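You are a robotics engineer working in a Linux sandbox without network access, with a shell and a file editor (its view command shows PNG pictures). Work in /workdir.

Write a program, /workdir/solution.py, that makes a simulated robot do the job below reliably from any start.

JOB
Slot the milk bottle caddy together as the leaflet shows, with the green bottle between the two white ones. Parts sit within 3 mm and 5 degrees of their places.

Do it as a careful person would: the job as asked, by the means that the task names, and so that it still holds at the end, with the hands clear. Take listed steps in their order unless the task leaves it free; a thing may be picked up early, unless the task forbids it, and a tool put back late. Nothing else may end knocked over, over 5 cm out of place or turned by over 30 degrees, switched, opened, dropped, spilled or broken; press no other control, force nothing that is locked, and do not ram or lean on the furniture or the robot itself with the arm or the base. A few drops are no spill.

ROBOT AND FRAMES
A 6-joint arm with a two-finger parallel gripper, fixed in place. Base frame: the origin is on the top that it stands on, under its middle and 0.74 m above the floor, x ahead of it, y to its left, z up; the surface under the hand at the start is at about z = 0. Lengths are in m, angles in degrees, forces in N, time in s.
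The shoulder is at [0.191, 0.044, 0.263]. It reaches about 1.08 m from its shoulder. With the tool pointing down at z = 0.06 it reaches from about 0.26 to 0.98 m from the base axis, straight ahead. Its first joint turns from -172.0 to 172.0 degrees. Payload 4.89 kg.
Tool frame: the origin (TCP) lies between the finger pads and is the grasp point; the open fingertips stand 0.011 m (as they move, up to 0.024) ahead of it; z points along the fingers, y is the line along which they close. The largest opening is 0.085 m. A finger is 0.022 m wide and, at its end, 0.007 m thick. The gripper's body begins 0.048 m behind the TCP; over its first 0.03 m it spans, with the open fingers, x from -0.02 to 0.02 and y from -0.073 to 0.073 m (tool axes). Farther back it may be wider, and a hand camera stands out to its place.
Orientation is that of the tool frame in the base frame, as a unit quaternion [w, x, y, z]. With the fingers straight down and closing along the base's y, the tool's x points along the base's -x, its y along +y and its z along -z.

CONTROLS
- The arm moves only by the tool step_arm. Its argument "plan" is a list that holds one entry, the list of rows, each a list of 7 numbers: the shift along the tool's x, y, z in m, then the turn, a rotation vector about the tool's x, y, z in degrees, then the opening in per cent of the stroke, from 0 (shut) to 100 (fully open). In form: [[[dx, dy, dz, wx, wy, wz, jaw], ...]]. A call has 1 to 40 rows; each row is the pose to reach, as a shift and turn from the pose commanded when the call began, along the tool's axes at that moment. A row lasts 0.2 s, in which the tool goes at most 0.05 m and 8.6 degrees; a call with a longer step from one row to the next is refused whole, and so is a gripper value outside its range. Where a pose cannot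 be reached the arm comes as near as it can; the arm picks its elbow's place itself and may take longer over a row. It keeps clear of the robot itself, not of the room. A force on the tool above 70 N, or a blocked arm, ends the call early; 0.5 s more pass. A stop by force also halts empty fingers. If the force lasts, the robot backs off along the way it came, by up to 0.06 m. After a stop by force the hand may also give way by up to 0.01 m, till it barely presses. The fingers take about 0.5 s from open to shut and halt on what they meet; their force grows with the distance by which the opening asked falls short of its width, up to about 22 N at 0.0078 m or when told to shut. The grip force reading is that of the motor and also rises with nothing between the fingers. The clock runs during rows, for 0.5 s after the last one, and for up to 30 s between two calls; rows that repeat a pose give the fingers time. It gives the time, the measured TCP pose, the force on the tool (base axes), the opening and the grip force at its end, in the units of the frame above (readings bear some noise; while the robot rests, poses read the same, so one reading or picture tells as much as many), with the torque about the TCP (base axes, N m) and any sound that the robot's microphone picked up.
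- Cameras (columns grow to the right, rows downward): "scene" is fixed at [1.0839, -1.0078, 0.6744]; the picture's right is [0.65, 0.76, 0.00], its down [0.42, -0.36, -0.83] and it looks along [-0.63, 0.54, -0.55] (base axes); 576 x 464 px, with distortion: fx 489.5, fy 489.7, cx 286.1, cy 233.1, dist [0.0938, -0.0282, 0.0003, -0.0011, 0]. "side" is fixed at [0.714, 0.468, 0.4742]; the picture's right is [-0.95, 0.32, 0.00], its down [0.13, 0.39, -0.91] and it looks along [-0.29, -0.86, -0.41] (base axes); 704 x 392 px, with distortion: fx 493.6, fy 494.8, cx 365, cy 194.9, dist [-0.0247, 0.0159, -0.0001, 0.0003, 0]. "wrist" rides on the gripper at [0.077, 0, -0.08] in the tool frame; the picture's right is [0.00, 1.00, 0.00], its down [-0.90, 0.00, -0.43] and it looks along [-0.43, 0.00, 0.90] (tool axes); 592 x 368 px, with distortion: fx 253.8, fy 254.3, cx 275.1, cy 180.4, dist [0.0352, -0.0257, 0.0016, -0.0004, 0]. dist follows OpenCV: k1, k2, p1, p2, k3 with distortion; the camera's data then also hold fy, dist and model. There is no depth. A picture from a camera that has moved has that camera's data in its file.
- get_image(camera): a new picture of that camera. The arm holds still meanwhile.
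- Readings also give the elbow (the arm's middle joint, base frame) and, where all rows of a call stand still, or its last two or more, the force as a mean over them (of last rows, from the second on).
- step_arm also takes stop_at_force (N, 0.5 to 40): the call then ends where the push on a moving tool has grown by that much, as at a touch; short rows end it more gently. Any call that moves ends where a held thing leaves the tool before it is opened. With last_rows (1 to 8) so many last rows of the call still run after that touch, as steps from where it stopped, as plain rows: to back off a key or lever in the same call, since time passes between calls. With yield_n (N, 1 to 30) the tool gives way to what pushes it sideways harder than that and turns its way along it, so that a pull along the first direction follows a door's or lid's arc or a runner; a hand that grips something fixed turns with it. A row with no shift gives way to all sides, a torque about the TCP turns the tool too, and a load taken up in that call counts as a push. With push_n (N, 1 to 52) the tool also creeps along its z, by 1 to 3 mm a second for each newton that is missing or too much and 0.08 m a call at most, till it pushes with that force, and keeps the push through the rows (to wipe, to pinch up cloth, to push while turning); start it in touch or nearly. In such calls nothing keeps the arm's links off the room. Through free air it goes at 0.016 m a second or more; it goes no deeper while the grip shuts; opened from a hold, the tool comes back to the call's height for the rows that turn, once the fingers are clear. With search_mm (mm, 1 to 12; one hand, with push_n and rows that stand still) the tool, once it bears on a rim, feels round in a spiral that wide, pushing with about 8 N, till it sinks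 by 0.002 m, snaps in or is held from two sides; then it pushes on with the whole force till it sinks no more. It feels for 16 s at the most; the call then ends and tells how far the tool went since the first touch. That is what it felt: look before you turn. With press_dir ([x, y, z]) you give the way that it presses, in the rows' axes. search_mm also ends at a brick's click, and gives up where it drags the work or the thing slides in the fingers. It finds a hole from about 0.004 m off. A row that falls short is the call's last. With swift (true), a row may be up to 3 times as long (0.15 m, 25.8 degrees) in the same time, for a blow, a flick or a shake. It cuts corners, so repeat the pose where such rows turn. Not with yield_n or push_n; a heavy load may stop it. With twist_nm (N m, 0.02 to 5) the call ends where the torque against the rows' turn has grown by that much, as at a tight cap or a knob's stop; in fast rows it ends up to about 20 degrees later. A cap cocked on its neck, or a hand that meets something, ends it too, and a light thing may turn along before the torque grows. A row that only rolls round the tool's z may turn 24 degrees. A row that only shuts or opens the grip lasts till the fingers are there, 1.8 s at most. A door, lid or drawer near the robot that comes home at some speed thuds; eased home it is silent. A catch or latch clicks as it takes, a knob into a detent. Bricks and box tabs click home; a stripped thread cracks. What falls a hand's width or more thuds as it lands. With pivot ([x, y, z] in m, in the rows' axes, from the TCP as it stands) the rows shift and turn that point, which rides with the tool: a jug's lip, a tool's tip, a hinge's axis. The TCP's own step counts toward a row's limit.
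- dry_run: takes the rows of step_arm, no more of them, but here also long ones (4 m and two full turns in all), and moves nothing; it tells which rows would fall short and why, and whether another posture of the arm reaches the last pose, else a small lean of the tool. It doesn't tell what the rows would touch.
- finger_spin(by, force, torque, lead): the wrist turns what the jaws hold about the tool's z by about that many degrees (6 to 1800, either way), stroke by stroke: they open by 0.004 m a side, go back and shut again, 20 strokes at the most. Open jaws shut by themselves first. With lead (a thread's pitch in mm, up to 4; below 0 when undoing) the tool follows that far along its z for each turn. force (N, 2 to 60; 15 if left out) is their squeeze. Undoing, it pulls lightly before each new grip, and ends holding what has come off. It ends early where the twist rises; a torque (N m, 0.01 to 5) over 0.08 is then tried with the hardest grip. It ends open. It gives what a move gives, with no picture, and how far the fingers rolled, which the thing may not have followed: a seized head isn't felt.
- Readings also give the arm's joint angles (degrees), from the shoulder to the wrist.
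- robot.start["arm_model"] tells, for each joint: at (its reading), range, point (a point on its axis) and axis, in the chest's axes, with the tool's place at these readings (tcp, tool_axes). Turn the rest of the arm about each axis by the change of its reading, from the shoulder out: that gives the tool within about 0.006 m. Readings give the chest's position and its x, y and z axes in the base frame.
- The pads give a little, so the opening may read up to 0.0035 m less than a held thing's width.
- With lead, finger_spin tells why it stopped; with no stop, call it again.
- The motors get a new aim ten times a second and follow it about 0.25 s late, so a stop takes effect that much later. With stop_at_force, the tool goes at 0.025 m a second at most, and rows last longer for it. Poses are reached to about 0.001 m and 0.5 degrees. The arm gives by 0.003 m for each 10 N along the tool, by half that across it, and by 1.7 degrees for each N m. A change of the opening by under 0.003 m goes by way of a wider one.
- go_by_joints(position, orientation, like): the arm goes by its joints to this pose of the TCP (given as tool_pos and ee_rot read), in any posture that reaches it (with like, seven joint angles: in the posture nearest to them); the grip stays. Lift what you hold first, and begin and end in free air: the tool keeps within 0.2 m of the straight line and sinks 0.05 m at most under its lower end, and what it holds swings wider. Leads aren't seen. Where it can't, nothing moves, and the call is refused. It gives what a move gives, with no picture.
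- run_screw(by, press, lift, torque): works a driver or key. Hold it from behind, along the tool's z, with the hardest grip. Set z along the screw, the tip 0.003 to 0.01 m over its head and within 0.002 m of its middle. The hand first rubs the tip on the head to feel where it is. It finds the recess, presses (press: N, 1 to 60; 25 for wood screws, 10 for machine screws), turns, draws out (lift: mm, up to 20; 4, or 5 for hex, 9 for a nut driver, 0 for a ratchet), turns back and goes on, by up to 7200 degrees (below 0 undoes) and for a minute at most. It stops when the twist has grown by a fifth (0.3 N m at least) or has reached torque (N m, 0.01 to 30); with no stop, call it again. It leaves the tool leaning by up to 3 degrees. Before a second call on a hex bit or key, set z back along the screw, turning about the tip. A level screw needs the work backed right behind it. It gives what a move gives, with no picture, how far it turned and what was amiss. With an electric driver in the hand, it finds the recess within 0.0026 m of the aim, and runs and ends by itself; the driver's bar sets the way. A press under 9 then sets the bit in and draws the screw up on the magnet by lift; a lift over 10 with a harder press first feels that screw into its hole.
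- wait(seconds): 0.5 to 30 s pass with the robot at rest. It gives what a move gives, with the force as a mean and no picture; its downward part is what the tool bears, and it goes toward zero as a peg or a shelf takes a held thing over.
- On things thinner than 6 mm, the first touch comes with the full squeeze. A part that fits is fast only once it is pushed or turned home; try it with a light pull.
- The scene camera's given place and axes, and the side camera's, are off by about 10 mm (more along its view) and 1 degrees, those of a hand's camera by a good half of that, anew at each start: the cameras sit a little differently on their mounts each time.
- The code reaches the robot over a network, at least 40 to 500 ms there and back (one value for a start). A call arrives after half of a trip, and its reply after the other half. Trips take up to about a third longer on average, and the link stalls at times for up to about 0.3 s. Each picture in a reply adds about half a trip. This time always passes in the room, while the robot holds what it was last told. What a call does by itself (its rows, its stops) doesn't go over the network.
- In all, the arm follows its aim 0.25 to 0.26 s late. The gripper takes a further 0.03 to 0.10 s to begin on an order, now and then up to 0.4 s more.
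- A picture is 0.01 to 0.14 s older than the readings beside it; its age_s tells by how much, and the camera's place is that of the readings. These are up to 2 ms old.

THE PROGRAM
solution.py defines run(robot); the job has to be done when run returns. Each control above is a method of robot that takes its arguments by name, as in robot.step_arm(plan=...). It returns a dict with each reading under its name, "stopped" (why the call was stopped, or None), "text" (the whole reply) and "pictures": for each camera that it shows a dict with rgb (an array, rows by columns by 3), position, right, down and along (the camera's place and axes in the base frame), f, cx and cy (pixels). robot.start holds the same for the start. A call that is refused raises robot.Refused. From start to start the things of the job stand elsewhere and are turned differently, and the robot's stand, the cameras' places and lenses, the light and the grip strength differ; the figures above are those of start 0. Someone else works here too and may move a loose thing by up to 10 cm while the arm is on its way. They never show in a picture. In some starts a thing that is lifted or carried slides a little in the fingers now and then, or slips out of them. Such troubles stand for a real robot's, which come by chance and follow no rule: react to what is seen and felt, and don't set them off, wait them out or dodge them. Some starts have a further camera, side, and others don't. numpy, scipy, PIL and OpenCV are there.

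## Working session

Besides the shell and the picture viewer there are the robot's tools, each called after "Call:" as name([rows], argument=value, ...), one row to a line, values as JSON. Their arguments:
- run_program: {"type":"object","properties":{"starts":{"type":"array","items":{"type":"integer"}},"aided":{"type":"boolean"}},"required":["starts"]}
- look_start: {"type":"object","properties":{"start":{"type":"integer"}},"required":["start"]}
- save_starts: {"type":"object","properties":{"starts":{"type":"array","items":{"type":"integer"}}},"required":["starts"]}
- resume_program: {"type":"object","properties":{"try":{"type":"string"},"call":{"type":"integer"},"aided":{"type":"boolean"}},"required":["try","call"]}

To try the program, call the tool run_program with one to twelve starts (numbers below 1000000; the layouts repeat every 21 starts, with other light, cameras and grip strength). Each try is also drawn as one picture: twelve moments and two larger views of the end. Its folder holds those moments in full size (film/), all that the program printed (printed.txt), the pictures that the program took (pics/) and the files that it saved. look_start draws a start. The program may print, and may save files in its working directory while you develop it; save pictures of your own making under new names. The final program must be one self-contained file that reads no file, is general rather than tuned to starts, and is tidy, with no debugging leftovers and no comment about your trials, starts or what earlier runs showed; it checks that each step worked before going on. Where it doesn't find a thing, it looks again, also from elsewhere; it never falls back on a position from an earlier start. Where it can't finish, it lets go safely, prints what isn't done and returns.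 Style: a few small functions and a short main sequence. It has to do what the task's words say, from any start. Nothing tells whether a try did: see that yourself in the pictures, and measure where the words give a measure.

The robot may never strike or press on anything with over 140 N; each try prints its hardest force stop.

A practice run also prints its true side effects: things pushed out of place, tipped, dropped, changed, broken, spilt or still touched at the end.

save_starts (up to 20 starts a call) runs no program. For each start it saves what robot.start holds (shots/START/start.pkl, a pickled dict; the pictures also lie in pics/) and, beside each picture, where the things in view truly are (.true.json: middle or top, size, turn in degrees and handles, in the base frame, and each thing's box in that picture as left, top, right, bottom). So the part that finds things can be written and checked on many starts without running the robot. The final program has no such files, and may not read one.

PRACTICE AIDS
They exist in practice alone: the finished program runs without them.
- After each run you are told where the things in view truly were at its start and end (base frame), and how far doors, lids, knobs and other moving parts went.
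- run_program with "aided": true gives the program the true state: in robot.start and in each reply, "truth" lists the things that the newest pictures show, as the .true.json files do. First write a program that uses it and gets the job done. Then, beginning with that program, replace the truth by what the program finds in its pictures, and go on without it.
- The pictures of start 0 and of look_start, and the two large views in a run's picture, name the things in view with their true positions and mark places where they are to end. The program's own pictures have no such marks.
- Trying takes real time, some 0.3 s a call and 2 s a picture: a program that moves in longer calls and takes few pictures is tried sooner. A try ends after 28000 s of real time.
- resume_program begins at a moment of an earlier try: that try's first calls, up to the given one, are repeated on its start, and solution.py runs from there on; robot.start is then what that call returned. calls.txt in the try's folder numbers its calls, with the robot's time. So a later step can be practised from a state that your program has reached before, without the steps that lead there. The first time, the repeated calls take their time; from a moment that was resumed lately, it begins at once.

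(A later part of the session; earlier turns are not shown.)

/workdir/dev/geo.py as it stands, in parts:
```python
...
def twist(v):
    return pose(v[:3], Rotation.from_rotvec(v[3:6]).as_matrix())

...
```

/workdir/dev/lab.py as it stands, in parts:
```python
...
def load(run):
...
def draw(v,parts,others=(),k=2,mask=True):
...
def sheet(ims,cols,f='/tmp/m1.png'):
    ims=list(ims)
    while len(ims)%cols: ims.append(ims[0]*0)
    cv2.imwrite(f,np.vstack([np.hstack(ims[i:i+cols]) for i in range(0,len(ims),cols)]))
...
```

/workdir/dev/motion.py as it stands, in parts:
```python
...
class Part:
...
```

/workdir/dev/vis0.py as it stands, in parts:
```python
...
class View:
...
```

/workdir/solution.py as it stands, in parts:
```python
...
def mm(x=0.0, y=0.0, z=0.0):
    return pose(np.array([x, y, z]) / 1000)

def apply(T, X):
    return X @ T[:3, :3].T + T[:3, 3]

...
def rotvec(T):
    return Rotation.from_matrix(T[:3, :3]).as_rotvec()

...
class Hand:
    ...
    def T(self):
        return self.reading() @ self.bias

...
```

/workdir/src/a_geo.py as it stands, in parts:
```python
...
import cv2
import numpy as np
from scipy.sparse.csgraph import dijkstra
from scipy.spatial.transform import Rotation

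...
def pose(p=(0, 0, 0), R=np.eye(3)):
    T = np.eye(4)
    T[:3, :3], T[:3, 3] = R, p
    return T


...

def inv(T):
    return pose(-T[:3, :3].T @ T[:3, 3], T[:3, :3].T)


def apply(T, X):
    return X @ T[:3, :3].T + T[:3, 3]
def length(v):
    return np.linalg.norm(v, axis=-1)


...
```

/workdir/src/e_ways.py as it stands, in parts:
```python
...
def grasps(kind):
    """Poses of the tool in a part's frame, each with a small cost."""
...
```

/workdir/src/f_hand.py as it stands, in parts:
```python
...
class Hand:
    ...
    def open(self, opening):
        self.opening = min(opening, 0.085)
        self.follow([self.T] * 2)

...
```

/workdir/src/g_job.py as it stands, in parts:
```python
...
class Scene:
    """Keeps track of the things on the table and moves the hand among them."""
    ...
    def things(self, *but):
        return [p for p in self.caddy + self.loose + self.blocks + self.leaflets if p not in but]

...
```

```bash
cd /workdir; cat > dev/tail.py <<'E'


# ======================= development only
import pickle, time, traceback
np.set_printoptions(precision=1, suppress=True, linewidth=200)
_run, _T = run, open('trace.txt', 'w')
class Recorder:
    def __init__(s, robot):
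        s.r, s.start, s.Refused, s.log, s.truth, s.t = robot, robot.start, robot.Refused, [('start', {}, robot.start)], [], 0
    def __getattr__(s, name):
        def call(**kw):
            r = getattr(s.r, name)(**kw)
            e = dict(r)
            if name == 'get_image':
                s.truth = r.get('truth', [])
                e['pictures'] = {c: dict(p, rgb=cv2.imencode('.png', p['rgb'])[1]) for c, p in r['pictures'].items()}
            s.t = r.get('t', s.t)
            s.log.append((name, kw, e))
            if r.get('stopped'): say('   stop', r['stopped'][:90], r.get('ft_force'))
            snd = [l for l in r.get('text', '').split('\n') if 'sound' in l or 'heard' in l]
            if snd: say('   SOUND', snd)
            return r
        return call
def say(*a):
    print(f'[{len(REC.log) - 1} {REC.t:.0f}]', *a, file=_T, flush=True)
NAMES = {'floor': 'caddy floor', 'board': 'caddy end board', 'rail': 'caddy side rail', 'handle': 'caddy handle'}
def err(p):
    c = (p.T @ (mm(z=73) if p.kind == 'board' else MIDDLE[p.kind]))[:3, 3]
    ts = [t for t in REC.truth if t['name'] == NAMES.get(p.kind, f'{p.colour} milk bottle')]
    if not ts: return f'{p.kind}@{c * 1000}'
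    t = min(ts, key=lambda t: length(c - t['centre']))
    yaw = (np.degrees(np.arctan2(p.T[1, 0], p.T[0, 0])) - t['yaw'] + 90) % 180 - 90
    return f"{p.kind} err {(c - t['centre']) * 1000} yaw {0 if p.kind == 'bottle' else yaw:.1f} tilt {np.degrees(np.arccos(min(1, p.T[2, 2]))):.1f}/{t['tilt']}"
_fit = fit
SCORES = []
def fit(parts, views, others, spread, frame=None, reach=10):
    m, s = _fit(parts, views, others, spread, frame, reach)
    c = parts[0].middle
    SCORES.append(f'{s:.2f} d{(apply(m, c) - c) * 1000} r{np.degrees(length(rotvec(m))):.1f}')
    FITS.append((len(REC.log) - 1, [(p.kind, p.colour, p.T.copy()) for p in parts], [v.call for v in views],
                 [(p.kind, p.colour, p.T.copy()) for p in others], spread, frame, reach, m, s))
    return m, s
FITS, STATES = [], []
_look = Hand.look
def _l(self):
    v = _look(self); v.call = len(REC.log) - 1
    return v
Hand.look = _l
_slook = Scene.look
def _sl(self):
    v = _slook(self)
    STATES.append((v.call, [(p.kind, p.colour, p.T.copy()) for p in self.things()], self.held and (self.held.kind, self.held.colour, self.held.T.copy()), self.hand.fix.copy(), self.hand.white))
    return v
Scene.look = _sl
def wrap(cls, name, before=None, after=None):
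    f = getattr(cls, name)
    def g(self, *a, **k):
        if before: say(name, before(self, *a, **k))
        try:
            r = f(self, *a, **k)
        except Exception as e:
            say(name, 'raised', repr(e)); raise
        if after: say(name, '->', after(self, r, *a, **k))
        return r
    setattr(cls, name, g)
wrap(Scene, 'refit', after=lambda s, r, p, *a: f'{SCORES[-1]} {err(p)}')
wrap(Scene, 'refit_caddy', after=lambda s, r, *a: f'{SCORES[-1]} {err(s.floor)}')
wrap(Scene, 'refit_held', after=lambda s, r, *a: f'{SCORES[-1]} {err(s.held)} gap {s.hand.gap}')
wrap(Scene, 'search', before=lambda s, p, *a: f'{p.colour} {p.kind}', after=lambda s, r, p, *a: err(p.at(r)))
wrap(Scene, 'measure_camera', after=lambda s, r: f'{r} fix {s.hand.fix[:3, 3] * 1000} leaflets {len(s.leaflets)}')
wrap(Scene, 'survey', after=lambda s, r: [f'{p.kind}{p.middle * 1000}' for p in s.caddy + s.loose])
wrap(Job, 'plan', after=lambda s, r, p, *a: f"{p.kind} cost {r.cost:.2f} g{[i for i, g in enumerate(grasps(p.kind)) if g[1] is r.grasp]} stage {r.stage is not None}")
wrap(Job, 'pick', before=lambda s, p, g: f'==== {p.colour} {p.kind}')
wrap(Job, 'let_go', before=lambda s: '')
wrap(Job, 'check', before=lambda s: '')
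wrap(Hand, 'feel', after=lambda s, r, T, f: f"left {(s.T - T)[:3, 3] * 1000} F {s.reply['ft_force']} gap {s.gap}")
_settle = Hand.settle
def _s(self, T, points):
    n = len(REC.log); _settle(self, T, points)
    say('settle', len(REC.log) - n, ((apply(self.T, points) - apply(T, points)) * 1000).ravel())
Hand.settle = _s
def run(robot):
    global REC
    REC = Recorder(robot)
    REC.log[0] = ('start', {}, {k: v for k, v in robot.start.items() if k != 'pictures'})
    t0 = time.process_time()
    try:
        _run(REC)
    except Exception:
        print(traceback.format_exc()[-900:])
    finally:
        print(f'calls {len(REC.log)} t {REC.t:.0f} cpu {time.process_time() - t0:.0f}')
        pickle.dump(REC.log, open('log.pkl', 'wb')); pickle.dump((STATES, FITS), open('fits.pkl', 'wb'))
E
cat > build.sh <<'E'
#!/bin/sh
cd /workdir
cat src/[a-y]_*.py > solution.py
[ "$1" = dev ] && cat dev/tail.py >> solution.py
python3 -m py_compile solution.py && wc -l solution.py
E
chmod +x build.sh; ./build.sh dev
```

```text
1218 solution.py
```

Call:
run_program(starts=[7], aided=true)

```text
start 7: the program ran to its end; ended at 382 s after 198 calls; force stops 0; side effects: caddy end0 is still touched; picture: runs/008_start7/film.png
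truly, at the start (base frame, m): caddy floor middle [0.364, -0.418, 0.009], turned 74.0 degrees; caddy end board middle [0.357, -0.786, 0.01], turned 96.0 degrees; caddy side rail middle [0.393, -0.062, 0.024], turned 175.0 degrees; caddy end board middle [0.344, -0.659, 0.01], turned 96.0 degrees; caddy side rail middle [0.398, -0.002, 0.024], turned 175.0 degrees; caddy handle middle [0.387, -0.129, 0.015], turned 175.0 degrees; white milk bottle middle [0.511, -0.616, 0.054], turned -53.0 degrees; green milk bottle middle [0.514, -0.792, 0.054], turned -174.0 degrees; white milk bottle middle [0.506, -0.708, 0.054], turned -174.0 degrees; caddy leaflet middle [0.049, -0.447, 0.133], turned 81.0 degrees; caddy rail tray middle [0.394, -0.042, 0.009], turned 85.0 degrees
truly, at the end (base frame, m): caddy floor middle [0.337, -0.552, 0.009], turned 68.0 degrees; caddy end board middle [0.375, -0.461, 0.079], turned -22.0 degrees; caddy side rail middle [0.368, -0.565, 0.05], turned -112.0 degrees; caddy end board middle [0.3, -0.643, 0.079], turned 157.0 degrees; caddy side rail middle [0.398, -0.002, 0.024], turned 175.0 degrees; caddy handle middle [0.387, -0.129, 0.015], turned 175.0 degrees; white milk bottle middle [0.48, -0.672, 0.054], turned -38.0 degrees; green milk bottle middle [0.529, -0.841, 0.054], turned -159.0 degrees; white milk bottle middle [0.499, -0.762, 0.054], turned -159.0 degrees; caddy leaflet middle [0.049, -0.447, 0.133], turned 81.0 degrees; caddy rail tray middle [0.394, -0.041, 0.009], turned 85.0 degrees; caddy board tray middle [0.411, -0.796, 0.007], turned 111.0 degrees
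Not finished: row 1 steps farther than a row can; nothing moved. Still loose: white rail, white bottle, white bottle, green bottle, oak handle
calls 198 t 381 cpu 35
```

```bash
cd /workdir/runs/008_start7; cat trace.txt | cut -c1-230
```

```text
[25 55] measure_camera -> True fix [  5.1   4.  -10.8] leaflets 1
[25 55] survey -> ['floor[ 364.6 -418.5    9. ]', 'board[ 370.7 -785.4    9.8]', 'board[ 358.3 -657.8   10.4]', 'rail[398.9  -2.   24.5]', 'rail[393.6 -61.8  23.9]', 'bottle[ 507.  -707.6   54.1]', 'bottle[ 511.9 -615.6   54.3]', 
[25 55] plan -> board cost 2.09 g[0] stage True
[25 55] plan -> board cost 2.09 g[0] stage True
[25 55] plan -> board cost 2.09 g[0] stage True
[25 55] pick ==== walnut board
[30 76] refit -> 0.77 d[-0.4  0.1 -0.6] r0.2 board err [ 1.  -0.  -0.2] yaw -0.4 tilt 89.9/90
[33 82] settle 3 [-0.2  0.2  0.4]
[34 85] feel -> left [ 0.7  0.3 -0.3] F [0.0, 0.2, 0.5] gap 0.0519
[36 86] refit_held -> 0.63 d[ 0.1 -0.4  0.2] r0.3 board err [1.8 0.  0.2] yaw 0.4 tilt 89.9/90 gap 0.0362
[41 97] refit_held -> 0.49 d[ 0.3 -0.3 -0. ] r0.0 board err [ 1.1 -0.1 -0.4] yaw -0.3 tilt 90.1/90 gap 0.0362
[41 97] refit_caddy -> 0.65 d[-0.   0.3  0.1] r0.1 floor err [ 0.6 -0.1  0.1] yaw 0.3 tilt 0.0/0
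[43 100] refit_held -> 0.45 d[-0.3  0.4  0.3] r0.1 board err [1.  0.6 0.1] yaw 0.2 tilt 89.9/90 gap 0.0362
[43 100] refit_caddy -> 0.65 d[ 0. -0. -0.] r0.0 floor err [ 0.6 -0.2  0. ] yaw 0.3 tilt 0.0/0
[44 102] settle 1 [ 0.   0.4 -0. ]
[45 104]    stop stopped in row 7: the force on the tool changed by as much as was asked; the commanded pos [-0.2, -0.6, 0.5]
[45 104] feel -> left [ 0.7 -0.7  4.6] F [-0.2, -0.6, 0.5] gap 0.0362
[47 108] plan -> board cost 1.09 g[3] stage False
[47 108] pick ==== walnut board
[52 115] refit -> 0.56 d[ 1.  -1.1  0. ] r0.3 board err [ 1.2 -0.1  0.1] yaw 0.5 tilt 90.0/90
[55 120] settle 3 [-0.4  0.3  0.2]
[56 123] feel -> left [-0.3 -1.   0.3] F [-0.9, 0.3, -0.5] gap 0.052
[58 125] refit_held -> 0.46 d[0.1 0.6 0.1] r0.2 board err [1.  0.1 0.1] yaw 0.3 tilt 90.1/90 gap 0.0363
[64 138] refit_held -> 0.73 d[0.  0.1 0. ] r0.4 board err [ 1.7  0.7 -0.3] yaw 0.1 tilt 0.6/0 gap 0.0363
[64 138] refit_caddy -> 0.65 d[-0.6  0.4 -0.2] r0.2 floor err [-0.1  0.3 -0.1] yaw 0.6 tilt 0.0/0
[66 140] refit_held -> 0.64 d[-0.   0.  -0.1] r0.2 board err [ 0.7 -0.2  0.3] yaw -0.4 tilt 0.5/0 gap 0.0363
[66 140] refit_caddy -> 0.57 d[ 0.5  0.5 -0. ] r0.0 floor err [ 0.4  0.8 -0.1] yaw 0.6 tilt 0.0/0
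[70 146] settle 4 [ 0.6 -0.2  0.7  0.6 -0.2  0.7]
[71 148]    stop stopped in row 5: the force on the tool changed by as much as was asked; the commanded pos [-0.3, 0.7, 0.1]
[71 148] feel -> left [ 0.2  0.3 15.8] F [-0.3, 0.7, 0.1] gap 0.0363
[74 150] refit_held -> 0.65 d[ 0.   0.2 -0.1] r0.3 board err [ 0.8  0.5 -0.6] yaw -0.4 tilt 0.3/1 gap 0.0363
[74 150] refit_caddy -> 0.57 d[ 0.2  0.2 -0. ] r0.1 floor err [ 0.6  1.1 -0.1] yaw 0.5 tilt 0.0/0
[82 160] settle 8 [ 0.4  0.4 -0.5  0.4  0.5 -0.5]
[83 162]    stop stopped in row 5: the force on the tool changed by as much as was asked; the commanded pos [0.3, 0.1, 0.8]
[83 162] feel -> left [-0.2 -0.6 15.7] F [0.3, 0.1, 0.8] gap 0.0363
[86 164] refit_held -> 0.67 d[0.1 0.7 0.1] r0.7 board err [ 1.4 -0.1  0. ] yaw -0.5 tilt 0.9/1 gap 0.0363
[86 164] refit_caddy -> 0.57 d[ 0.1 -0.1  0. ] r0.1 floor err [ 0.7  0.9 -0.1] yaw 0.4 tilt 0.0/0
[86 164] settle 0 [0.1 0.2 0.1 0.2 0.2 0.1]
[87 167]    stop stopped in row 5: the force on the tool changed by as much as was asked; the commanded pos [0.6, 0.5, 0.6]
[87 167] feel -> left [ 0.2 -1.3 15.9] F [0.6, 0.5, 0.6] gap 0.0363
[90 169] refit_held -> 0.65 d[0.1 0.4 0.1] r0.4 board err [ 1.1 -0.4 -0.7] yaw -0.5 tilt 0.6/1 gap 0.0363
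[90 169] refit_caddy -> 0.57 d[ 0.   0.2 -0. ] r0.1 floor err [ 0.8  1.1 -0.1] yaw 0.3 tilt 0.0/0
[92 172] settle 2 [-0.3  0.2  1.  -0.4  0.1  0.9]
[93 176]    stop stopped in row 11: the force on the tool changed by as much as was asked; the commanded po [-0.5, -0.9, 1.5]
[93 176] feel -> left [0.3 0.6 3.8] F [-0.5, -0.9, 1.5] gap 0.0363
[98 182] refit_caddy -> 0.45 d[ 0.1 -0.9 -0. ] r0.2 floor err [ 0.9  0.2 -0.1] yaw 0.1 tilt 0.0/0
[98 182] refit -> 0.61 d[ 0.1 -0.1 -0.3] r0.4 board err [ 1.  -0.1 -0.4] yaw 0.5 tilt 0.2/0
[98 182] plan -> board cost 2.09 g[0] stage True
[98 182] plan -> board cost 2.09 g[0] stage True
[98 182] pick ==== walnut board
[103 193] refit -> 0.74 d[-0.2  0.2  0. ] r0.3 board err [ 0.5 -0.5 -0.2] yaw -0.4 tilt 89.8/90
[105 196] settle 2 [-0.2 -0.3 -1.2]
[106 199] feel -> left [ 0.1 -0.7 -0.2] F [-0.6, 0.2, 0.4] gap 0.0519
[108 201] refit_held -> 0.60 d[0.2 0.  0.2] r0.2 board err [ 1.  -0.4  0. ] yaw -0.3 tilt 89.9/90 gap 0.0358
[115 220] refit_held -> 0.58 d[-0.2 -0.4 -3.6] r3.7 board err [ 0.2 -1.   0.5] yaw -0.1 tilt 86.2/87 gap 0.0358
[115 220] refit_caddy -> 0.68 d[-0.6 -0.5 -0.1] r0.2 floor err [ 0.3 -0.3 -0.2] yaw 0.4 tilt 0.0/0
[117 222] refit_held -> 0.48 d[ 0.2  0.7 -0.1] r0.4 board err [ 0.3 -0.4 -0.2] yaw -0.4 tilt 90.4/90 gap 0.0358
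[117 222] refit_caddy -> 0.67 d[0.2 0.6 0. ] r0.1 floor err [ 0.5  0.4 -0.2] yaw 0.4 tilt 0.0/0
[118 224] settle 1 [-0.1 -0.2 -0.4]
[119 226]    stop stopped in row 7: the force on the tool changed by as much as was asked; the commanded pos [0.3, 0.2, 0.3]
[119 226] feel -> left [ 0.9 -0.   4. ] F [0.3, 0.2, 0.3] gap 0.0358
[121 230] plan -> board cost 1.09 g[3] stage False
[121 230] pick ==== walnut board
[126 239] refit -> 0.59 d[ 1.2  0.4 -0.1] r0.3 board err [ 0.5  0.1 -0.2] yaw 0.3 tilt 89.8/90
[131 246] settle 5 [ 0.2 -0.4 -0.1]
[132 249] feel -> left [ 0.1 -0.7  0.3] F [0.1, 0.8, -0.7] gap 0.0525
[134 251] refit_held -> 0.47 d[-0.4 -0.6  0.1] r0.2 board err [ 1.2 -0.3 -0. ] yaw 0.4 tilt 89.9/90 gap 0.0362
[140 262] refit_held -> 0.63 d[-0.2  0.1  0. ] r0.3 board err [ 1.  -0.3  0. ] yaw 0.1 tilt 0.0/0 gap 0.0362
[140 262] refit_caddy -> 0.62 d[0.6 0.1 0. ] r0.0 floor err [ 1.1  0.5 -0.2] yaw 0.5 tilt 0.0/0
[142 264] refit_held -> 0.60 d[-0.   0.1 -0.1] r0.1 board err [ 0.9 -0.2 -0.3] yaw 0.5 tilt 0.0/0 gap 0.0362
[142 264] refit_caddy -> 0.52 d[-0.2  0.2  0. ] r0.0 floor err [ 0.9  0.7 -0.2] yaw 0.5 tilt 0.0/0
[144 268] settle 2 [ 0.2  0.4 -0.5  0.2  0.3 -0.4]
[145 271]    stop stopped in row 10: the force on the tool changed by as much as was asked; the commanded po [0.6, 0.2, 1.8]
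[145 271] feel -> left [-0.2 -1.2  4.6] F [0.6, 0.2, 1.8] gap 0.0362
[150 277] refit_caddy -> 0.45 d[-0.2 -0.6  0. ] r0.2 floor err [ 0.8  0.1 -0.2] yaw 0.3 tilt 0.0/0
[150 277] refit -> 0.61 d[-0.1 -0.3  0.3] r0.2 board err [0.4 0.1 0.1] yaw 0.2 tilt 0.2/0
[150 277] plan -> rail cost 1.00 g[3] stage False
[150 277] plan -> rail cost 1.00 g[3] stage False
[150 277] plan -> rail cost 1.00 g[3] stage False
[150 277] pick ==== white rail
[155 288] refit -> 0.62 d[-0.2  0.1 -1. ] r0.3 rail err [ 0.4  0.3 -1.1] yaw 0.2 tilt 0.3/0
[157 292] settle 2 [-0.6  0.1  0. ]
[158 295] feel -> left [0.3 1.3 0.5] F [-0.1, -0.6, -0.2] gap 0.0241
[160 296] refit_held -> 0.54 d[ 0.3 -0.1 -0.1] r0.1 rail err [ 0.2 -0.2 -1.6] yaw 0.2 tilt 0.0/0 gap 0.0079
[166 306] refit_held -> 0.31 d[ 0.   0.  -2.6] r0.3 rail err [ 0.4 -1.  -5.5] yaw -0.4 tilt 0.0/1 gap 0.0079
[166 306] refit_caddy -> 0.57 d[-0.3 -0.1 -0.1] r0.0 floor err [ 0.5 -0.  -0.3] yaw 0.3 tilt 0.0/0
[168 309] refit_held -> 0.29 d[ 0.1 -0.1 -3.3] r0.4 rail err [  1.8  -1.3 -12.3] yaw -0.0 tilt 0.0/0 gap 0.0079
[168 309] refit_caddy -> 0.57 d[ 0.1 -0.1 -0. ] r0.1 floor err [ 0.5 -0.1 -0.3] yaw 0.4 tilt 0.0/0
[176 320] settle 8 [ 0.1 -0.2  3.9 -0.8 -0.6  4.4]
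[177 325] feel -> left [ 0.7 -0.2 -0.1] F [-0.4, 0.0, 0.3] gap 0.0079
[182 332] refit_caddy -> 0.60 d[-0.2  0.1  0.1] r0.2 floor err [ 0.3 -0.1 -0.1] yaw 0.6 tilt 0.0/0
[182 332] refit -> 0.62 d[ 0.3 -0.   0.1] r0.5 rail err [ 0.8  0.  -0.1] yaw -0.5 tilt 0.5/0
[182 332] plan -> rail cost 1.00 g[3] stage False
[182 332] plan -> rail cost 1.00 g[3] stage False
[182 332] pick ==== white rail
[187 341] refit -> 0.46 d[-0.2  0.5 -0. ] r0.9 rail err [0.7 0.5 0.4] yaw 0.2 tilt 0.4/0
[195 378] pick raised Refused('row 1 steps farther than a row can; nothing moved')
[195 378] let_go 
```

View /workdir/runs/008_start7/film.png

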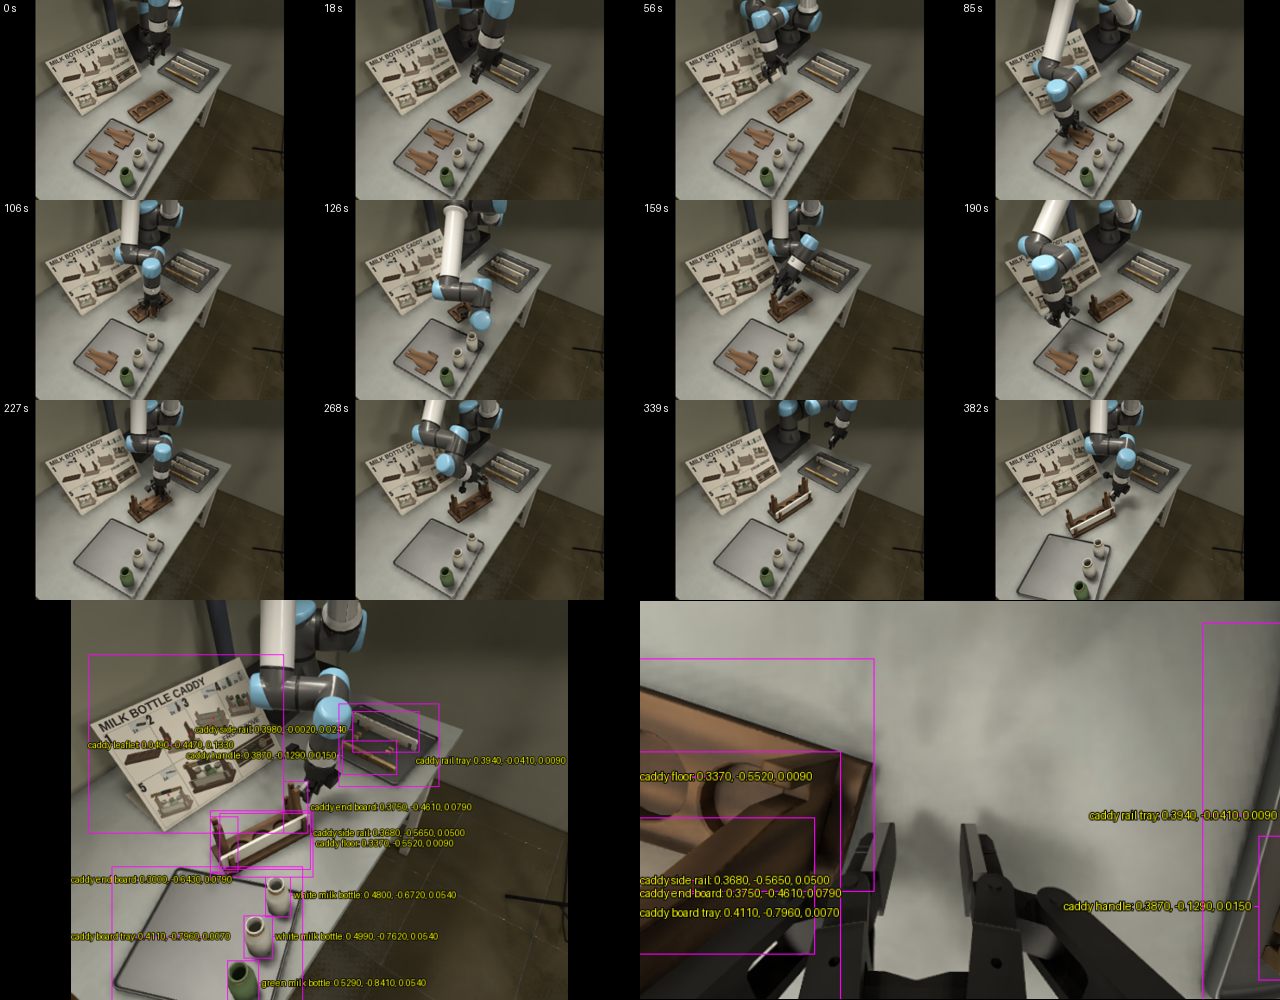

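```bash
cd /workdir; cat > dev/calls.py <<'E'
import pickle,sys,numpy as np
np.set_printoptions(precision=3,suppress=True,linewidth=220)
L=pickle.load(open(f'/workdir/runs/{sys.argv[1]}/log.pkl','rb'))
for i in range(int(sys.argv[2]),min(len(L),int(sys.argv[3])+1)):
    n,kw,r=L[i]
    p=kw.get('plan',[[]])[0]
    extra=[l for l in r.get('text','').split('\n') if l.split(':')[0] not in ('t','tool_pos','ee_rot','ft_force','wrist_torque','finger_gap','grasp_force','joint angles','elbow','chest position','chest axes')]
    ja=[l for l in r.get('text','').split('\n') if l.startswith('joint angles')]
    print(i,n,len(p),np.array(p[-1]) if p else '',{k:v for k,v in kw.items() if k!='plan'},'->',r.get('t'),r.get('tool_pos'),r.get('ee_rot'),r.get('finger_gap'),r.get('ft_force'),ja[0][13:] if ja else '',[e[:int(sys.argv[4]) if len(sys.argv)>4 else 150] for e in extra] if n!='get_image' else '')
E
python3 dev/calls.py 008_start7 183 197 400
```

```text
183 step_arm 2 [ 0.     0.     0.     0.     0.     0.    28.235] {} -> 334.1 [0.489, -0.3679, 0.1968] [-0.087, -0.604, 0.789, -0.071] 0.0239 [-0.7, 0.5, -0.8]  [-49.8, 17.1, 0.0, 112.5, 137.4, 100.3, -125.5] ['mean force: [0.23, 0.19, -0.16]', "joints allow a turn about the tool's z of: [300.0, -50.0]"]
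184 step_arm 15 [ -0.377   0.233  -0.018 -18.376  -1.332  77.29   28.235] {} -> 338.5 [0.3584, 0.0528, 0.1311] [-0.104, 0.038, 0.994, 0.013] 0.0239 [0.2, -0.3, -0.9]  [-15.1, -3.7, 0.0, 143.3, 127.6, 91.2, -10.5] ["joints allow a turn about the tool's z of: [180.0, -160.0]"]
185 get_image 0  {'camera': 'wrist'} -> None None None None None  
186 step_arm 3 [-0.05  -0.084  0.023 -0.091 -0.222  0.227 28.235] {} -> 340.9 [0.3991, -0.0347, 0.0941] [-0.102, 0.037, 0.994, 0.019] 0.0239 [-0.6, 0.5, 0.5]  [-26.7, 8.3, 0.0, 139.7, 136.4, 92.9, -22.1] ["joints allow a turn about the tool's z of: [190.0, -150.0]"]
187 get_image 0  {'camera': 'wrist'} -> None None None None None  
188 step_arm 5 [-0.003  0.074  0.016  1.208  0.1    0.265 28.235] {} -> 343.7 [0.4043, 0.0398, 0.0804] [-0.103, 0.041, 0.994, 0.006] 0.0239 [-0.1, -0.4, -0.3]  [-14.8, 11.3, 0.0, 139.5, 139.0, 91.9, -9.8] ["joints allow a turn about the tool's z of: [180.0, -160.0]"]
189 step_arm 6 [-0.004 -0.104  0.01  -0.243  0.062 -0.229 28.235] {} -> 345.8 [0.3972, -0.0625, 0.0686] [-0.104, 0.041, 0.994, 0.008] 0.0239 [0.5, -0.6, -0.9]  [-30.0, 13.4, 0.0, 140.5, 142.9, 94.6, -24.8] ["joints allow a turn about the tool's z of: [200.0, -150.0]"]
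190 step_arm 8 [ 0.002  0.146 -0.011 -0.022 -0.061 -0.195 28.235] {} -> 348.4 [0.4092, 0.0831, 0.0809] [-0.103, 0.036, 0.994, 0.009] 0.0239 [0.3, 0.3, -0.2]  [-8.4, 12.3, 0.0, 137.8, 138.2, 90.2, -4.2] ["joints allow a turn about the tool's z of: [180.0, -170.0]"]
191 step_arm 11 [-0.005 -0.209  0.015  0.063  0.029  0.175 28.235] {} -> 351.5 [0.393, -0.1266, 0.065] [-0.103, 0.037, 0.994, 0.008] 0.0239 [-0.1, -0.1, 0.3]  [-38.4, 15.5, 0.0, 138.8, 144.1, 96.2, -33.6] ["joints allow a turn about the tool's z of: [200.0, -140.0]"]
192 step_arm 16 [ 0.006  0.302 -0.021 -0.044  0.038  0.087 28.235] {} -> 355.6 [0.4174, 0.1762, 0.0876] [-0.106, 0.041, 0.993, 0.007] 0.0239 [-0.5, 0.2, 0.2]  [5.1, 15.0, 0.0, 131.9, 135.0, 87.7, 9.5] ["joints allow a turn about the tool's z of: [160.0, -180.0]"]
193 step_arm 23 [-0.01  -0.436  0.032 -0.144 -0.296 -0.212 28.235] {} -> 361.2 [0.3847, -0.2598, 0.0502] [-0.101, 0.041, 0.994, 0.01] 0.0239 [0.5, -0.2, -0.6]  [-52.5, 23.2, 0.0, 130.8, 145.6, 98.1, -47.2] ["joints allow a turn about the tool's z of: [220.0, -120.0]"]
194 step_arm 33 [ 0.016  0.627 -0.046  0.22   0.271 -0.167 28.235] {} -> 368.7 [0.4271, 0.3648, 0.1061] [-0.104, 0.037, 0.994, 0.007] 0.0239 [0.5, -0.4, -0.1]  [26.7, 23.9, 0.0, 114.0, 127.9, 83.6, 30.3] ["joints allow a turn about the tool's z of: [140.0, -200.0]"]
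195 step_arm 40 [-0.019 -0.762  0.057 -0.138 -0.06   0.061 28.235] {} -> 377.7 [0.3758, -0.3931, 0.0413] [-0.104, 0.037, 0.994, 0.006] 0.0239 [1.2, 2.3, 0.2]  [-61.8, 31.4, 0.0, 117.5, 142.4, 99.9, -57.0] ["joints allow a turn about the tool's z of: [230.0, -110.0]"]
196 step_arm 2 [ 0.     0.     0.    -0.     0.     0.    37.529] {} -> 379.7 [0.376, -0.3928, 0.0412] [-0.107, 0.036, 0.994, 0.008] 0.0315 [-0.1, 1.8, -0.2]  [-61.7, 31.5, 0.0, 117.2, 141.7, 100.1, -56.9] ['mean force: [0.37, 1.81, -0.64]', "joints allow a turn about the tool's z of: [230.0, -110.0]"]
197 step_arm 4 [ 0.004  0.004 -0.028 -0.     0.     0.    37.529] {} -> 381.4 [0.3794, -0.3901, 0.0687] [-0.106, 0.036, 0.994, 0.009] 0.032 [-0.3, -0.5, -0.7]  [-61.2, 28.1, 0.0, 116.7, 137.5, 99.9, -56.5] ["joints allow a turn about the tool's z of: [230.0, -110.0]"]
```

```bash
cd /workdir; python3 - <<'E'
s=open('src/a_geo.py').read()
s=s.replace('''def inv(T):
    return pose(-T[:3, :3].T @ T[:3, 3], T[:3, :3].T)


''','')
s=s.replace("import numpy as np\n","import numpy as np\nfrom numpy.linalg import inv\n")
open('src/a_geo.py','w').write(s)
E
cat > /tmp/q.py <<'E'
exec(open('/workdir/dev/lab.py').read())
L=pickle.load(open(f'/workdir/runs/{sys.argv[1]}/log.pkl','rb'))
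def P(r):
    w,x,y,z=r['ee_rot']; return pose(r['tool_pos'],Rotation.from_quat([x,y,z,w]).as_matrix())
prev=None
for i,(n,kw,r) in enumerate(L):
    if 'tool_pos' not in r: continue
    T=P(r)
    if n=='step_arm' and int(sys.argv[2])<=i<=int(sys.argv[3]):
        row=np.array(kw['plan'][0][-1]); D=inv(prev)@T
        print(i,len(kw['plan'][0]),'F' if 'stop_at_force' in kw else ' ','S' if r['stopped'] else ' ','cmd',row[:3]*1000,row[3:6],'got',D[:3,3]*1000,np.degrees(rotvec(D)))
    prev=T
E
python3 /tmp/q.py 008_start7 30 95; python3 dev/calls.py 008_start7 70 73 600
```

```text
31 4     cmd [-1.1   2.52 25.28] [-0.29  0.02  0.03] got [-0.91  2.63 27.09] [ 0. -0.  0.]
32 1     cmd [-0.22 -0.12 -1.81] [-0.29  0.02  0.03] got [-1.09 -0.21 -1.3 ] [-0.58  0.2   0.  ]
33 1     cmd [ 0.87  0.1  -0.5 ] [ 0.29 -0.18  0.03] got [ 0.82 -0.11 -0.9 ] [ 0.26 -0.56 -0.  ]
34 12 F   cmd [ 0.26  0.19 22.38] [0.03 0.38 0.03] got [ 0.99 -0.06 22.69] [ 0.2   0.58 -0.  ]
35 2     cmd [0. 0. 0.] [0. 0. 0.] got [ 0.  -0.  -0.2] [-0.11 -0.12 -0.  ]
37 4     cmd [ -0.02  -0.05 -30.  ] [ 0.  0. -0.] got [ -0.3   -1.03 -30.  ] [0.11 0.01 0.  ]
38 22     cmd [ -11.84 -176.66  -38.19] [  -0.07   -0.25 -128.98] got [ -11.19 -175.97  -38.25] [  -0.47   -0.44 -128.47]
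40 5     cmd [-68.24 111.42  19.42] [ 0.    0.36 -0.51] got [-66.74 113.11  20.22] [ 0.11  0.57 -0.77]
42 4     cmd [-1.36 -1.55 25.49] [-0.1  -0.09  0.39] got [-1.91 -3.45 25.31] [-0.    0.    0.62]
44 1     cmd [0.16 1.83 1.11] [-0.08  0.05 -0.13] got [0.45 2.12 0.99] [-0.04 -0.11 -0.11]
45 7 F S cmd [-0.29 -0.26 13.12] [-0.03  0.15 -0.02] got [-1.28 -0.25  8.5 ] [ 0. -0.  0.]
46 2     cmd [0. 0. 0.] [0. 0. 0.] got [0.85 0.28 0.3 ] [ 0.   -0.   -0.51]
47 6     cmd [  0.01  -0.1  -45.  ] [ 0. -0. -0.] got [  0.12  -0.19 -45.6 ] [ 0.  0. -0.]
48 2     cmd [0. 0. 0.] [ 0. -0.  0.] got [-0.07 -0.07  0.3 ] [ 0.  0. -0.]
49 8     cmd [ -85.54 -111.07  -20.77] [-0.39 44.98  0.64] got [ -85.1 -110.1  -19.1] [-0.59 44.93  0.73]
51 5     cmd [ 36.27 108.77  62.68] [ 0.36 -0.2  -0.2 ] got [ 35.91 107.8   60.92] [ 0.5   0.24 -0.3 ]
53 3     cmd [-17.26   1.53  16.47] [ 0.24 -0.3   0.17] got [-17.47   0.93  17.04] [-0.11 -0.37  0.19]
54 1     cmd [ 0.23  0.63 -0.54] [ 0.35  0.07 -0.01] got [ 0.15  1.27 -0.13] [0.32 0.1  0.29]
55 1     cmd [ 0.08 -0.64 -0.41] [ 0.03 -0.02 -0.3 ] got [ 0.62 -0.57 -0.22] [ 0.31 -0.18 -0.59]
56 12 F   cmd [-16.07   0.02  15.41] [-0.28  0.15  0.28] got [-16.2   -0.87  14.92] [-0.65 -0.06  0.24]
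57 2     cmd [0. 0. 0.] [ 0. -0.  0.] got [ 0.09  0.07 -0.19] [ 0. -0.  0.]
59 4     cmd [ 21.14   0.   -21.29] [ 0. -0.  0.] got [ 21.15   0.05 -20.85] [ 0. -0.  0.]
60 1     cmd [ 17.61   0.   -17.74] [ 0. -0.  0.] got [ 18.21   0.05 -17.29] [ 0. -0.  0.]
61 26     cmd [187.15 -62.05  48.08] [  0.48 -80.86  66.25] got [186.73 -61.38  46.2 ] [  0.85 -80.7   65.86]
63 5     cmd [-35.49 108.26  63.78] [-0.07 -0.01  0.52] got [-35.28 109.53  63.46] [ 0.04 -0.34  0.63]
65 4     cmd [17.56 -2.12 18.66] [-0.32  0.63 -0.31] got [17.01 -2.82 19.37] [-0.52  0.61 -0.18]
67 1     cmd [ 0.53  1.18 -1.57] [ 0.19  0.41 -0.19] got [ 1.06  0.44 -2.05] [ 0.18  0.25 -0.27]
68 1     cmd [-0.53  0.75  0.48] [0.01 0.16 0.08] got [-0.61  0.7   0.88] [0.12 0.84 0.  ]
69 1     cmd [ 0.08  0.05 -0.4 ] [-0.11 -0.68  0.08] got [ 0.1  -0.19  0.18] [-0.08 -0.86  0.08]
70 1     cmd [-0.02  0.24 -0.58] [-0.03  0.19 -0.01] got [-0.23  0.92 -1.33] [ 0.  0. -0.]
71 10 F S cmd [13.62 -0.63 14.2 ] [-0.03  0.19 -0.01] got [ 2.71 -0.59  2.81] [ 0.  0. -0.]
72 1     cmd [-2.28 -0.01 -2.29] [-0.  0.  0.] got [-2.    0.24 -1.82] [-0.01  0.17 -0.09]
73 1     cmd [-0.5  -0.33 -0.25] [-0.01  0.01  0.09] got [-0.25 -0.7  -1.16] [ 0.  0. -0.]
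75 1     cmd [0.15 0.48 0.72] [-0.02 -0.32  0.16] got [-0.3   0.41  0.72] [-0.2  -0.39  0.28]
76 1     cmd [ 0.45  0.06 -0.  ] [ 0.19  0.07 -0.13] got [-0.07 -0.69  0.64] [-0. -0. -0.]
77 1     cmd [ 0.52  0.76 -0.64] [ 0.19  0.07 -0.13] got [ 0.39  1.17 -1.09] [0.69 0.32 0.06]
78 1     cmd [ 0.13 -0.4   0.46] [-0.51 -0.25 -0.19] got [ 0.05 -0.7   1.22] [-0.69 -0.32 -0.06]
79 1     cmd [ 0.08  0.3  -0.76] [ 0.19  0.07 -0.13] got [-0.05  0.43 -0.51] [ 0.41 -0.01 -0.52]
80 1     cmd [ 0.12 -0.12 -0.25] [-0.22  0.09  0.39] got [ 0.19 -0.12  0.09] [-0.52  0.01  0.66]
81 1     cmd [-0.06 -0.01 -0.34] [ 0.3   0.08 -0.27] got [ 0.39 -0.01 -1.81] [ 0.43  0.02 -0.45]
82 1     cmd [-0.45  0.02  1.46] [-0.13  0.06  0.18] got [-0.3   0.11  1.86] [-0.23  0.37  0.17]
83 10 F S cmd [13.22 -0.07 13.11] [ 0.1  -0.31  0.01] got [ 1.71 -0.18  2.39] [-0.02 -0.15  0.01]
84 1     cmd [-2.32 -0.   -2.33] [-0. -0.  0.] got [-2.18  0.33 -2.62] [0. 0. 0.]
85 1     cmd [ 0.32 -0.25 -0.15] [ 0.12 -0.17  0.  ] got [-0.07 -0.   -0.07] [0. 0. 0.]
87 10 F S cmd [15.05 -0.21 12.43] [ 0.01 -0.95  0.13] got [2.97 0.33 1.98] [ 0.11 -0.7   0.08]
88 1     cmd [-2.2  -0.01 -2.16] [-0. -0.  0.] got [-1.84  0.09 -1.84] [ 0.02  0.15 -0.01]
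89 1     cmd [-0.42 -0.69 -0.26] [-0.12 -0.39  0.06] got [-0.58 -0.73  0.44] [ 0.02 -0.17  0.09]
91 1     cmd [-0.62 -0.18  0.08] [ 0.09 -0.61  0.22] got [-0.36 -0.77 -0.06] [ 0.18 -1.08  0.35]
92 1     cmd [-0.24  0.59  0.12] [-0.09  0.46 -0.12] got [-1.36  0.44 -0.17] [ 0.07  0.72 -0.08]
93 11 F S cmd [14.73  0.19 13.55] [-0.16 -0.25 -0.05] got [12.48  0.27 10.4 ] [-0.44 -0.22 -0.34]
94 2     cmd [0. 0. 0.] [ 0. -0.  0.] got [0. 0. 0.] [ 0.08  0.06 -0.04]
95 6     cmd [-32.35  -0.08 -31.28] [-0. -0.  0.] got [-32.1    0.36 -30.67] [-0.  0.  0.]
70 step_arm 1 [-0.     0.    -0.001 -0.027  0.19  -0.005  0.   ] {} -> 145.6 [0.3429, -0.4938, 0.1527] [0.23, 0.735, 0.561, -0.304] 0.0363 [0.5, 0.0, -0.8]  [-61.8, 30.6, 0.0, 127.2, 193.4, 119.2, 33.9] ["joints allow a turn about the tool's z of: [140.0, -210.0]"]
71 step_arm 10 [ 0.014 -0.001  0.014 -0.027  0.19  -0.005  0.   ] {'stop_at_force': 8} -> 147.6 [0.3423, -0.4937, 0.1488] [0.23, 0.735, 0.561, -0.304] 0.0363 [-0.3, 0.7, 0.1]  [-61.9, 31.1, 0.0, 127.2, 194.1, 119.1, 33.9] ["joints allow a turn about the tool's z of: [140.0, -210.0]", "stopped in row 5: the force on the tool changed by as much as was asked; the commanded pose now lies on the row's line, as far along as the tool got"]
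72 step_arm 1 [-0.002 -0.    -0.002 -0.     0.     0.     0.   ] {} -> 148.8 [0.3425, -0.4939, 0.1515] [0.229, 0.735, 0.562, -0.303] 0.0363 [0.4, 0.9, -0.5]  [-61.9, 30.7, 0.0, 127.2, 193.5, 119.1, 33.9] ["joints allow a turn about the tool's z of: [140.0, -210.0]"]
73 step_arm 1 [-0.    -0.    -0.    -0.012  0.015  0.088  0.   ] {} -> 150.0 [0.342, -0.4931, 0.1525] [0.229, 0.735, 0.562, -0.303] 0.0363 [0.1, -0.1, -0.7]  [-61.9, 30.5, 0.0, 127.4, 193.5, 119.1, 33.8] ["joints allow a turn about the tool's z of: [140.0, -210.0]"]
```

```bash
cd /workdir; cat > /tmp/q2.py <<'E'
exec(open('/workdir/dev/lab.py').read())
L=pickle.load(open(f'/workdir/runs/{sys.argv[1]}/log.pkl','rb'))
def P(r):
    w,x,y,z=r['ee_rot']; return pose(r['tool_pos'],Rotation.from_quat([x,y,z,w]).as_matrix())
C=P(L[0][2]); prev=C
for i,(n,kw,r) in enumerate(L):
    if n!='step_arm': continue
    T=P(r); row=np.array(kw['plan'][0][-1])
    C0=C; C=C@twist(np.r_[row[:3],np.radians(row[3:6])])
    if r['stopped']: C=T
    if int(sys.argv[2])<=i<=int(sys.argv[3]):
        print(i,len(kw['plan'][0]),'S' if r['stopped'] else ' ','cmd base',(C-C0)[:3,3]*1000,'e',(T-C)[:3,3]*1000,np.degrees(rotvec(T@inv(C))),'pos',T[:3,3]*1000,'eul',Rotation.from_matrix(T[:3,:3]).as_euler('xyz',degrees=True))
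    prev=T
E
python3 /tmp/q2.py 008_start7 1 71
```

```text
1 3   cmd base [ 0.   0.  63.1] e [-0.2  0.1 -0.1] [-0.11  0.    0.  ] pos [ 347.1 -324.2  319.9] eul [-179.89    0.    179.89]
2 11   cmd base [ 54.44 304.18   8.62] e [ 0.46  2.02 -0.92] [-0.36 -0.13 -0.21] pos [402.2 -18.1 327.7] eul [-179.75   -9.87  179.75]
4 6   cmd base [  79.55 -141.45    0.21] e [ 0.9   0.27 -0.94] [ 0.15 -0.15  0.13] pos [ 482.2 -161.3  327.9] eul [ 179.74   -9.98 -179.63]
6 6   cmd base [-111.39 -118.27    0.68] e [-0.41 -0.65 -0.41] [ 0.17 -0.12 -0.11] pos [ 369.5 -280.5  329.1] eul [179.9  -10.1  179.78]
8 6   cmd base [  86.95 -139.3    -6.36] e [ 0.94  0.85 -0.96] [ 0.19 -0.09  0.26] pos [ 457.8 -418.3  322.2] eul [ 179.85  -39.88 -179.58]
10 6   cmd base [ 13.33 -61.86   6.22] e [-0.09 -0.99 -0.18] [-0.28  0.17  0.37] pos [ 470.1 -482.   329.2] eul [-179.43  -10.21 -179.94]
12 5   cmd base [ -13.7  -138.14   -7.46] e [0.31 0.15 0.08] [-0.01 -0.29  0.25] pos [ 456.8 -619.   322. ] eul [ 179.67  -39.52 -179.76]
14 11   cmd base [ 32.94 -25.82   6.27] e [ 0.07 -0.13  0.41] [0.01 0.12 0.12] pos [ 489.5 -645.1  328.6] eul [ 179.92  -10.2  -145.05]
16 5   cmd base [-99.83 -99.01  -0.47] e [1.1  0.79 0.09] [-0.09  0.24 -0.01] pos [ 390.7 -743.2  327.8] eul [-179.97  -10.23 -145.06]
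18 16   cmd base [  26.27  418.15 -180.7 ] e [ 1.33  0.64 -0.22] [-0.08  0.16  0.12] pos [ 417.2 -325.2  146.8] eul [-179.87  -30.1  -119.84]
20 14   cmd base [  48.72 -134.87    0.46] e [ 0.31 -0.6  -0.17] [0.06 0.2  0.21] pos [ 464.9 -461.3  147.3] eul [179.97 -30.02 160.09]
22 14   cmd base [-123.22  -70.88   -0.27] e [ 0.23  0.48 -0.21] [-0.02  0.18  0.09] pos [ 341.6 -531.1  147. ] eul [179.93 -29.87  79.86]
24 18   cmd base [-54.28 121.76  24.78] e [-0.09 -0.68 -0.38] [ 0.05 -0.04  0.01] pos [ 287.  -410.5  171.6] eul [-179.91  -15.23  -10.2 ]
26 2   cmd base [0. 0. 0.] e [-0.09 -0.58 -0.38] [ 0.05 -0.04  0.01] pos [ 287.  -410.4  171.6] eul [-179.91  -15.23  -10.2 ]
27 6   cmd base [   6.64 -142.98  -26.93] e [ 0.07 -2.7  -0.85] [ 0.03 -0.14  0.1 ] pos [ 293.8 -555.5  144.2] eul [179.99  -0.11   5.73]
29 5   cmd base [  10.23 -107.58  -70.52] e [ 1.34 -0.21  1.77] [ 0.02 -0.02  0.17] pos [ 305.3 -660.6   76.3] eul [-179.77    0.1     5.73]
31 4   cmd base [ -0.91  -2.52 -25.29] e [ 1.55 -0.29 -0.04] [0.31 0.03 0.2 ] pos [ 304.6 -663.2   49.2] eul [-179.77    0.1     5.73]
32 1   cmd base [-0.22  0.1   1.81] e [ 0.68 -0.29 -0.55] [ 0.04 -0.18  0.23] pos [ 303.5 -663.1   50.5] eul [179.65  -0.1    5.73]
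33 1   cmd base [ 0.88 -0.01  0.5 ] e [ 0.6  -0.08 -0.15] [-0.03  0.2   0.26] pos [ 304.3 -662.9   51.4] eul [179.91   0.46   5.73]
34 12   cmd base [  0.18  -0.2  -22.39] e [ 1.22  0.22 -0.46] [0.16 0.01 0.29] pos [ 305.1 -662.8   28.7] eul [-179.89   -0.12    5.73]
35 2   cmd base [0. 0. 0.] e [ 1.22  0.22 -0.26] [0.04 0.12 0.29] pos [ 305.1 -662.8   28.9] eul [180.     0.     5.73]
37 4   cmd base [-0.08  0.07 30.  ] e [ 0.91  1.16 -0.26] [0.15 0.12 0.29] pos [ 304.7 -661.8   58.9] eul [-179.89   -0.01    5.73]
38 22   cmd base [-28.61 174.77  38.01] e [0.81 0.29 0.32] [-0.1  -0.13 -0.21] pos [ 276.  -487.9   97.5] eul [-179.92    0.41  134.21]
40 5   cmd base [127.37  29.15 -19.32] e [ 1.14  2.04 -0.25] [-0.03  0.1   0.05] pos [ 403.7 -457.    77.6] eul [-179.81   -0.17  134.97]
42 4   cmd base [ -0.21  -2.05 -25.49] e [ 0.15  0.29 -0.06] [-0.04  0.23 -0.17] pos [ 402.5 -460.8   52.3] eul [-179.81   -0.17  134.35]
44 1   cmd base [ 1.19  1.4  -1.11] e [0.16 0.7  0.05] [-0.17  0.15 -0.19] pos [ 403.7 -459.    51.3] eul [-179.85   -0.06  134.46]
45 7 S cmd base [ 0.86 -0.4  -8.45] e [0. 0. 0.] [-0. -0. -0.] pos [ 404.4 -460.1   42.8] eul [-179.85   -0.06  134.46]
46 2   cmd base [0. 0. 0.] e [-0.4  0.8 -0.3] [0.   0.   0.51] pos [ 404.  -459.3   42.5] eul [-179.85   -0.06  134.97]
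47 6   cmd base [ 0.04 -0.02 45.  ] e [-0.54  0.82  0.3 ] [0.   0.   0.51] pos [ 403.9 -459.3   88.1] eul [-179.85   -0.06  134.97]
48 2   cmd base [0. 0. 0.] e [-0.54  0.72  0.  ] [0.   0.   0.51] pos [ 403.9 -459.4   87.8] eul [-179.85   -0.06  134.97]
49 8   cmd base [ -19.31 -138.83   20.97] e [ 1.06  1.55 -1.67] [ 0.06 -0.14  0.36] pos [ 386.2 -597.4  107.1] eul [179.85 -44.99 134.2 ]
51 5   cmd base [ 30.2  125.76 -18.69] e [ 0.67 -0.01 -0.48] [0.36 0.18 0.53] pos [ 416.  -473.2   89.6] eul [-179.95  -45.23  134.63]
53 3   cmd base [  1.49   0.58 -23.86] e [-0.02 -0.09 -1.02] [ 0.47 -0.03  0.28] pos [ 416.8 -472.7   65.2] eul [-179.88  -44.86  134.37]
54 1   cmd base [0.61 0.29 0.54] e [ 0.27  0.52 -1.36] [0.35 0.12 0.04] pos [ 417.7 -471.8   65.4] eul [-179.26  -44.95  133.95]
55 1   cmd base [-0.29 -0.61  0.35] e [-0.04  0.94 -1.11] [0.25 0.01 0.44] pos [ 417.1 -472.    66. ] eul [-179.54  -44.78  134.78]
56 12   cmd base [  0.31  -0.56 -22.25] e [-0.35  0.1  -0.86] [ 0.3  -0.34  0.22] pos [ 417.1 -473.4   44. ] eul [-179.96  -44.72  134.45]
57 2   cmd base [0. 0. 0.] e [-0.25  0.1  -0.66] [ 0.3  -0.34  0.22] pos [ 417.2 -473.4   44.2] eul [-179.96  -44.72  134.45]
59 4   cmd base [ 0.16  0.2  30.  ] e [-0.61  0.2  -0.96] [ 0.3  -0.34  0.22] pos [ 417.  -473.1   73.9] eul [-179.96  -44.72  134.45]
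60 1   cmd base [ 0.14  0.17 25.  ] e [-1.25  0.64 -0.86] [ 0.3  -0.34  0.22] pos [ 416.5 -472.5   99. ] eul [-179.96  -44.72  134.45]
61 26   cmd base [-160.23   76.71   98.12] e [-0.51 -1.17 -0.38] [0.47 0.03 0.53] pos [ 257.  -397.6  197.6] eul [-179.23   45.3    75.18]
63 5   cmd base [ 84.68 -97.38 -19.83] e [ 1.7  -0.19 -1.15] [0.15 0.11 0.38] pos [ 343.9 -494.   177. ] eul [-179.82   45.64   74.29]
65 4   cmd base [ -2.34  -0.48 -25.6 ] e [ 0.74 -0.81 -1.25] [ 0.07 -0.11  0.43] pos [ 340.6 -495.1  151.3] eul [179.84  45.03  74.54]
67 1   cmd base [1.54 1.11 0.73] e [ 0.2   0.08 -1.27] [-0.07 -0.02  0.49] pos [ 341.6 -493.1  152. ] eul [-179.71   44.78   74.92]
68 1   cmd base [ 0.53 -0.89  0.03] e [ 0.07 -0.23 -1.5 ] [ 0.62 -0.08  0.47] pos [ 342.  -494.3  151.8] eul [-179.6    43.94   74.91]
69 1   cmd base [0.14 0.31 0.22] e [-0.27 -0.54 -1.92] [ 0.44 -0.01  0.45] pos [ 341.8 -494.3  151.6] eul [-179.76   44.81   74.81]
70 1   cmd base [0.34 0.32 0.43] e [ 0.5  -0.36 -1.25] [0.26 0.06 0.42] pos [ 342.9 -493.8  152.7] eul [-179.76   44.81   74.81]
71 10 S cmd base [-0.1  -0.26 -5.15] e [0. 0. 0.] [-0.  0.  0.] pos [ 342.3 -493.7  148.8] eul [-179.76   44.81   74.81]
```

```bash
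cd /workdir; cat >> dev/lab.py <<'E'
class Run:
    def __init__(s,run):
        s.L=pickle.load(open(f'/workdir/runs/{run}/log.pkl','rb')); st,s.fits=pickle.load(open(f'/workdir/runs/{run}/fits.pkl','rb')); s.st={x[0]:x for x in st}
        s.fix,s.white=st[-1][3],st[-1][4]
    def gap(s,i):
        while 'finger_gap' not in s.L[i][2]: i-=1
        return s.L[i][2]['finger_gap']
    def view(s,i):
        p=dict(s.L[i][2]['pictures']['wrist']); p['rgb']=cv2.imdecode(p['rgb'],1)
        v=View(p,s.gap(i),s.fix,s.white); v.call=i; v.truth=s.L[i][2].get('truth',[])
        h=s.st[i][2]; v.held=[Part(h[0],h[2],h[1])] if h else []
        return v
    def parts(s,i): return [Part(k,T,c) for k,c,T in s.st[i][1]]
    def fitted(s,i):
        """parts after the fits made at call i"""
        out=[]
        for f in s.fits:
            if f[0]==i: out+=[Part(k,f[7]@T,c) for k,c,T in f[1]]
        return out
E
cat > dev/show.py <<'E'
exec(open('/workdir/dev/lab.py').read())
R=Run(sys.argv[1]); ims=[]; k=float(sys.argv[3]) if len(sys.argv)>3 else 1
for i in eval(sys.argv[2]):
    v=R.view(i); v.held=[]
    ims.append(draw(v,R.fitted(i) or R.parts(i),k=k) if len(sys.argv)<5 else draw(v,[],k=k,mask=False))
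sheet(ims,1 if k>=2 or len(ims)==1 else 2 if len(ims)<7 else 3)
E
python3 dev/show.py 008_start7 "[66,142]" 2.2
```

```text
(no output)
```

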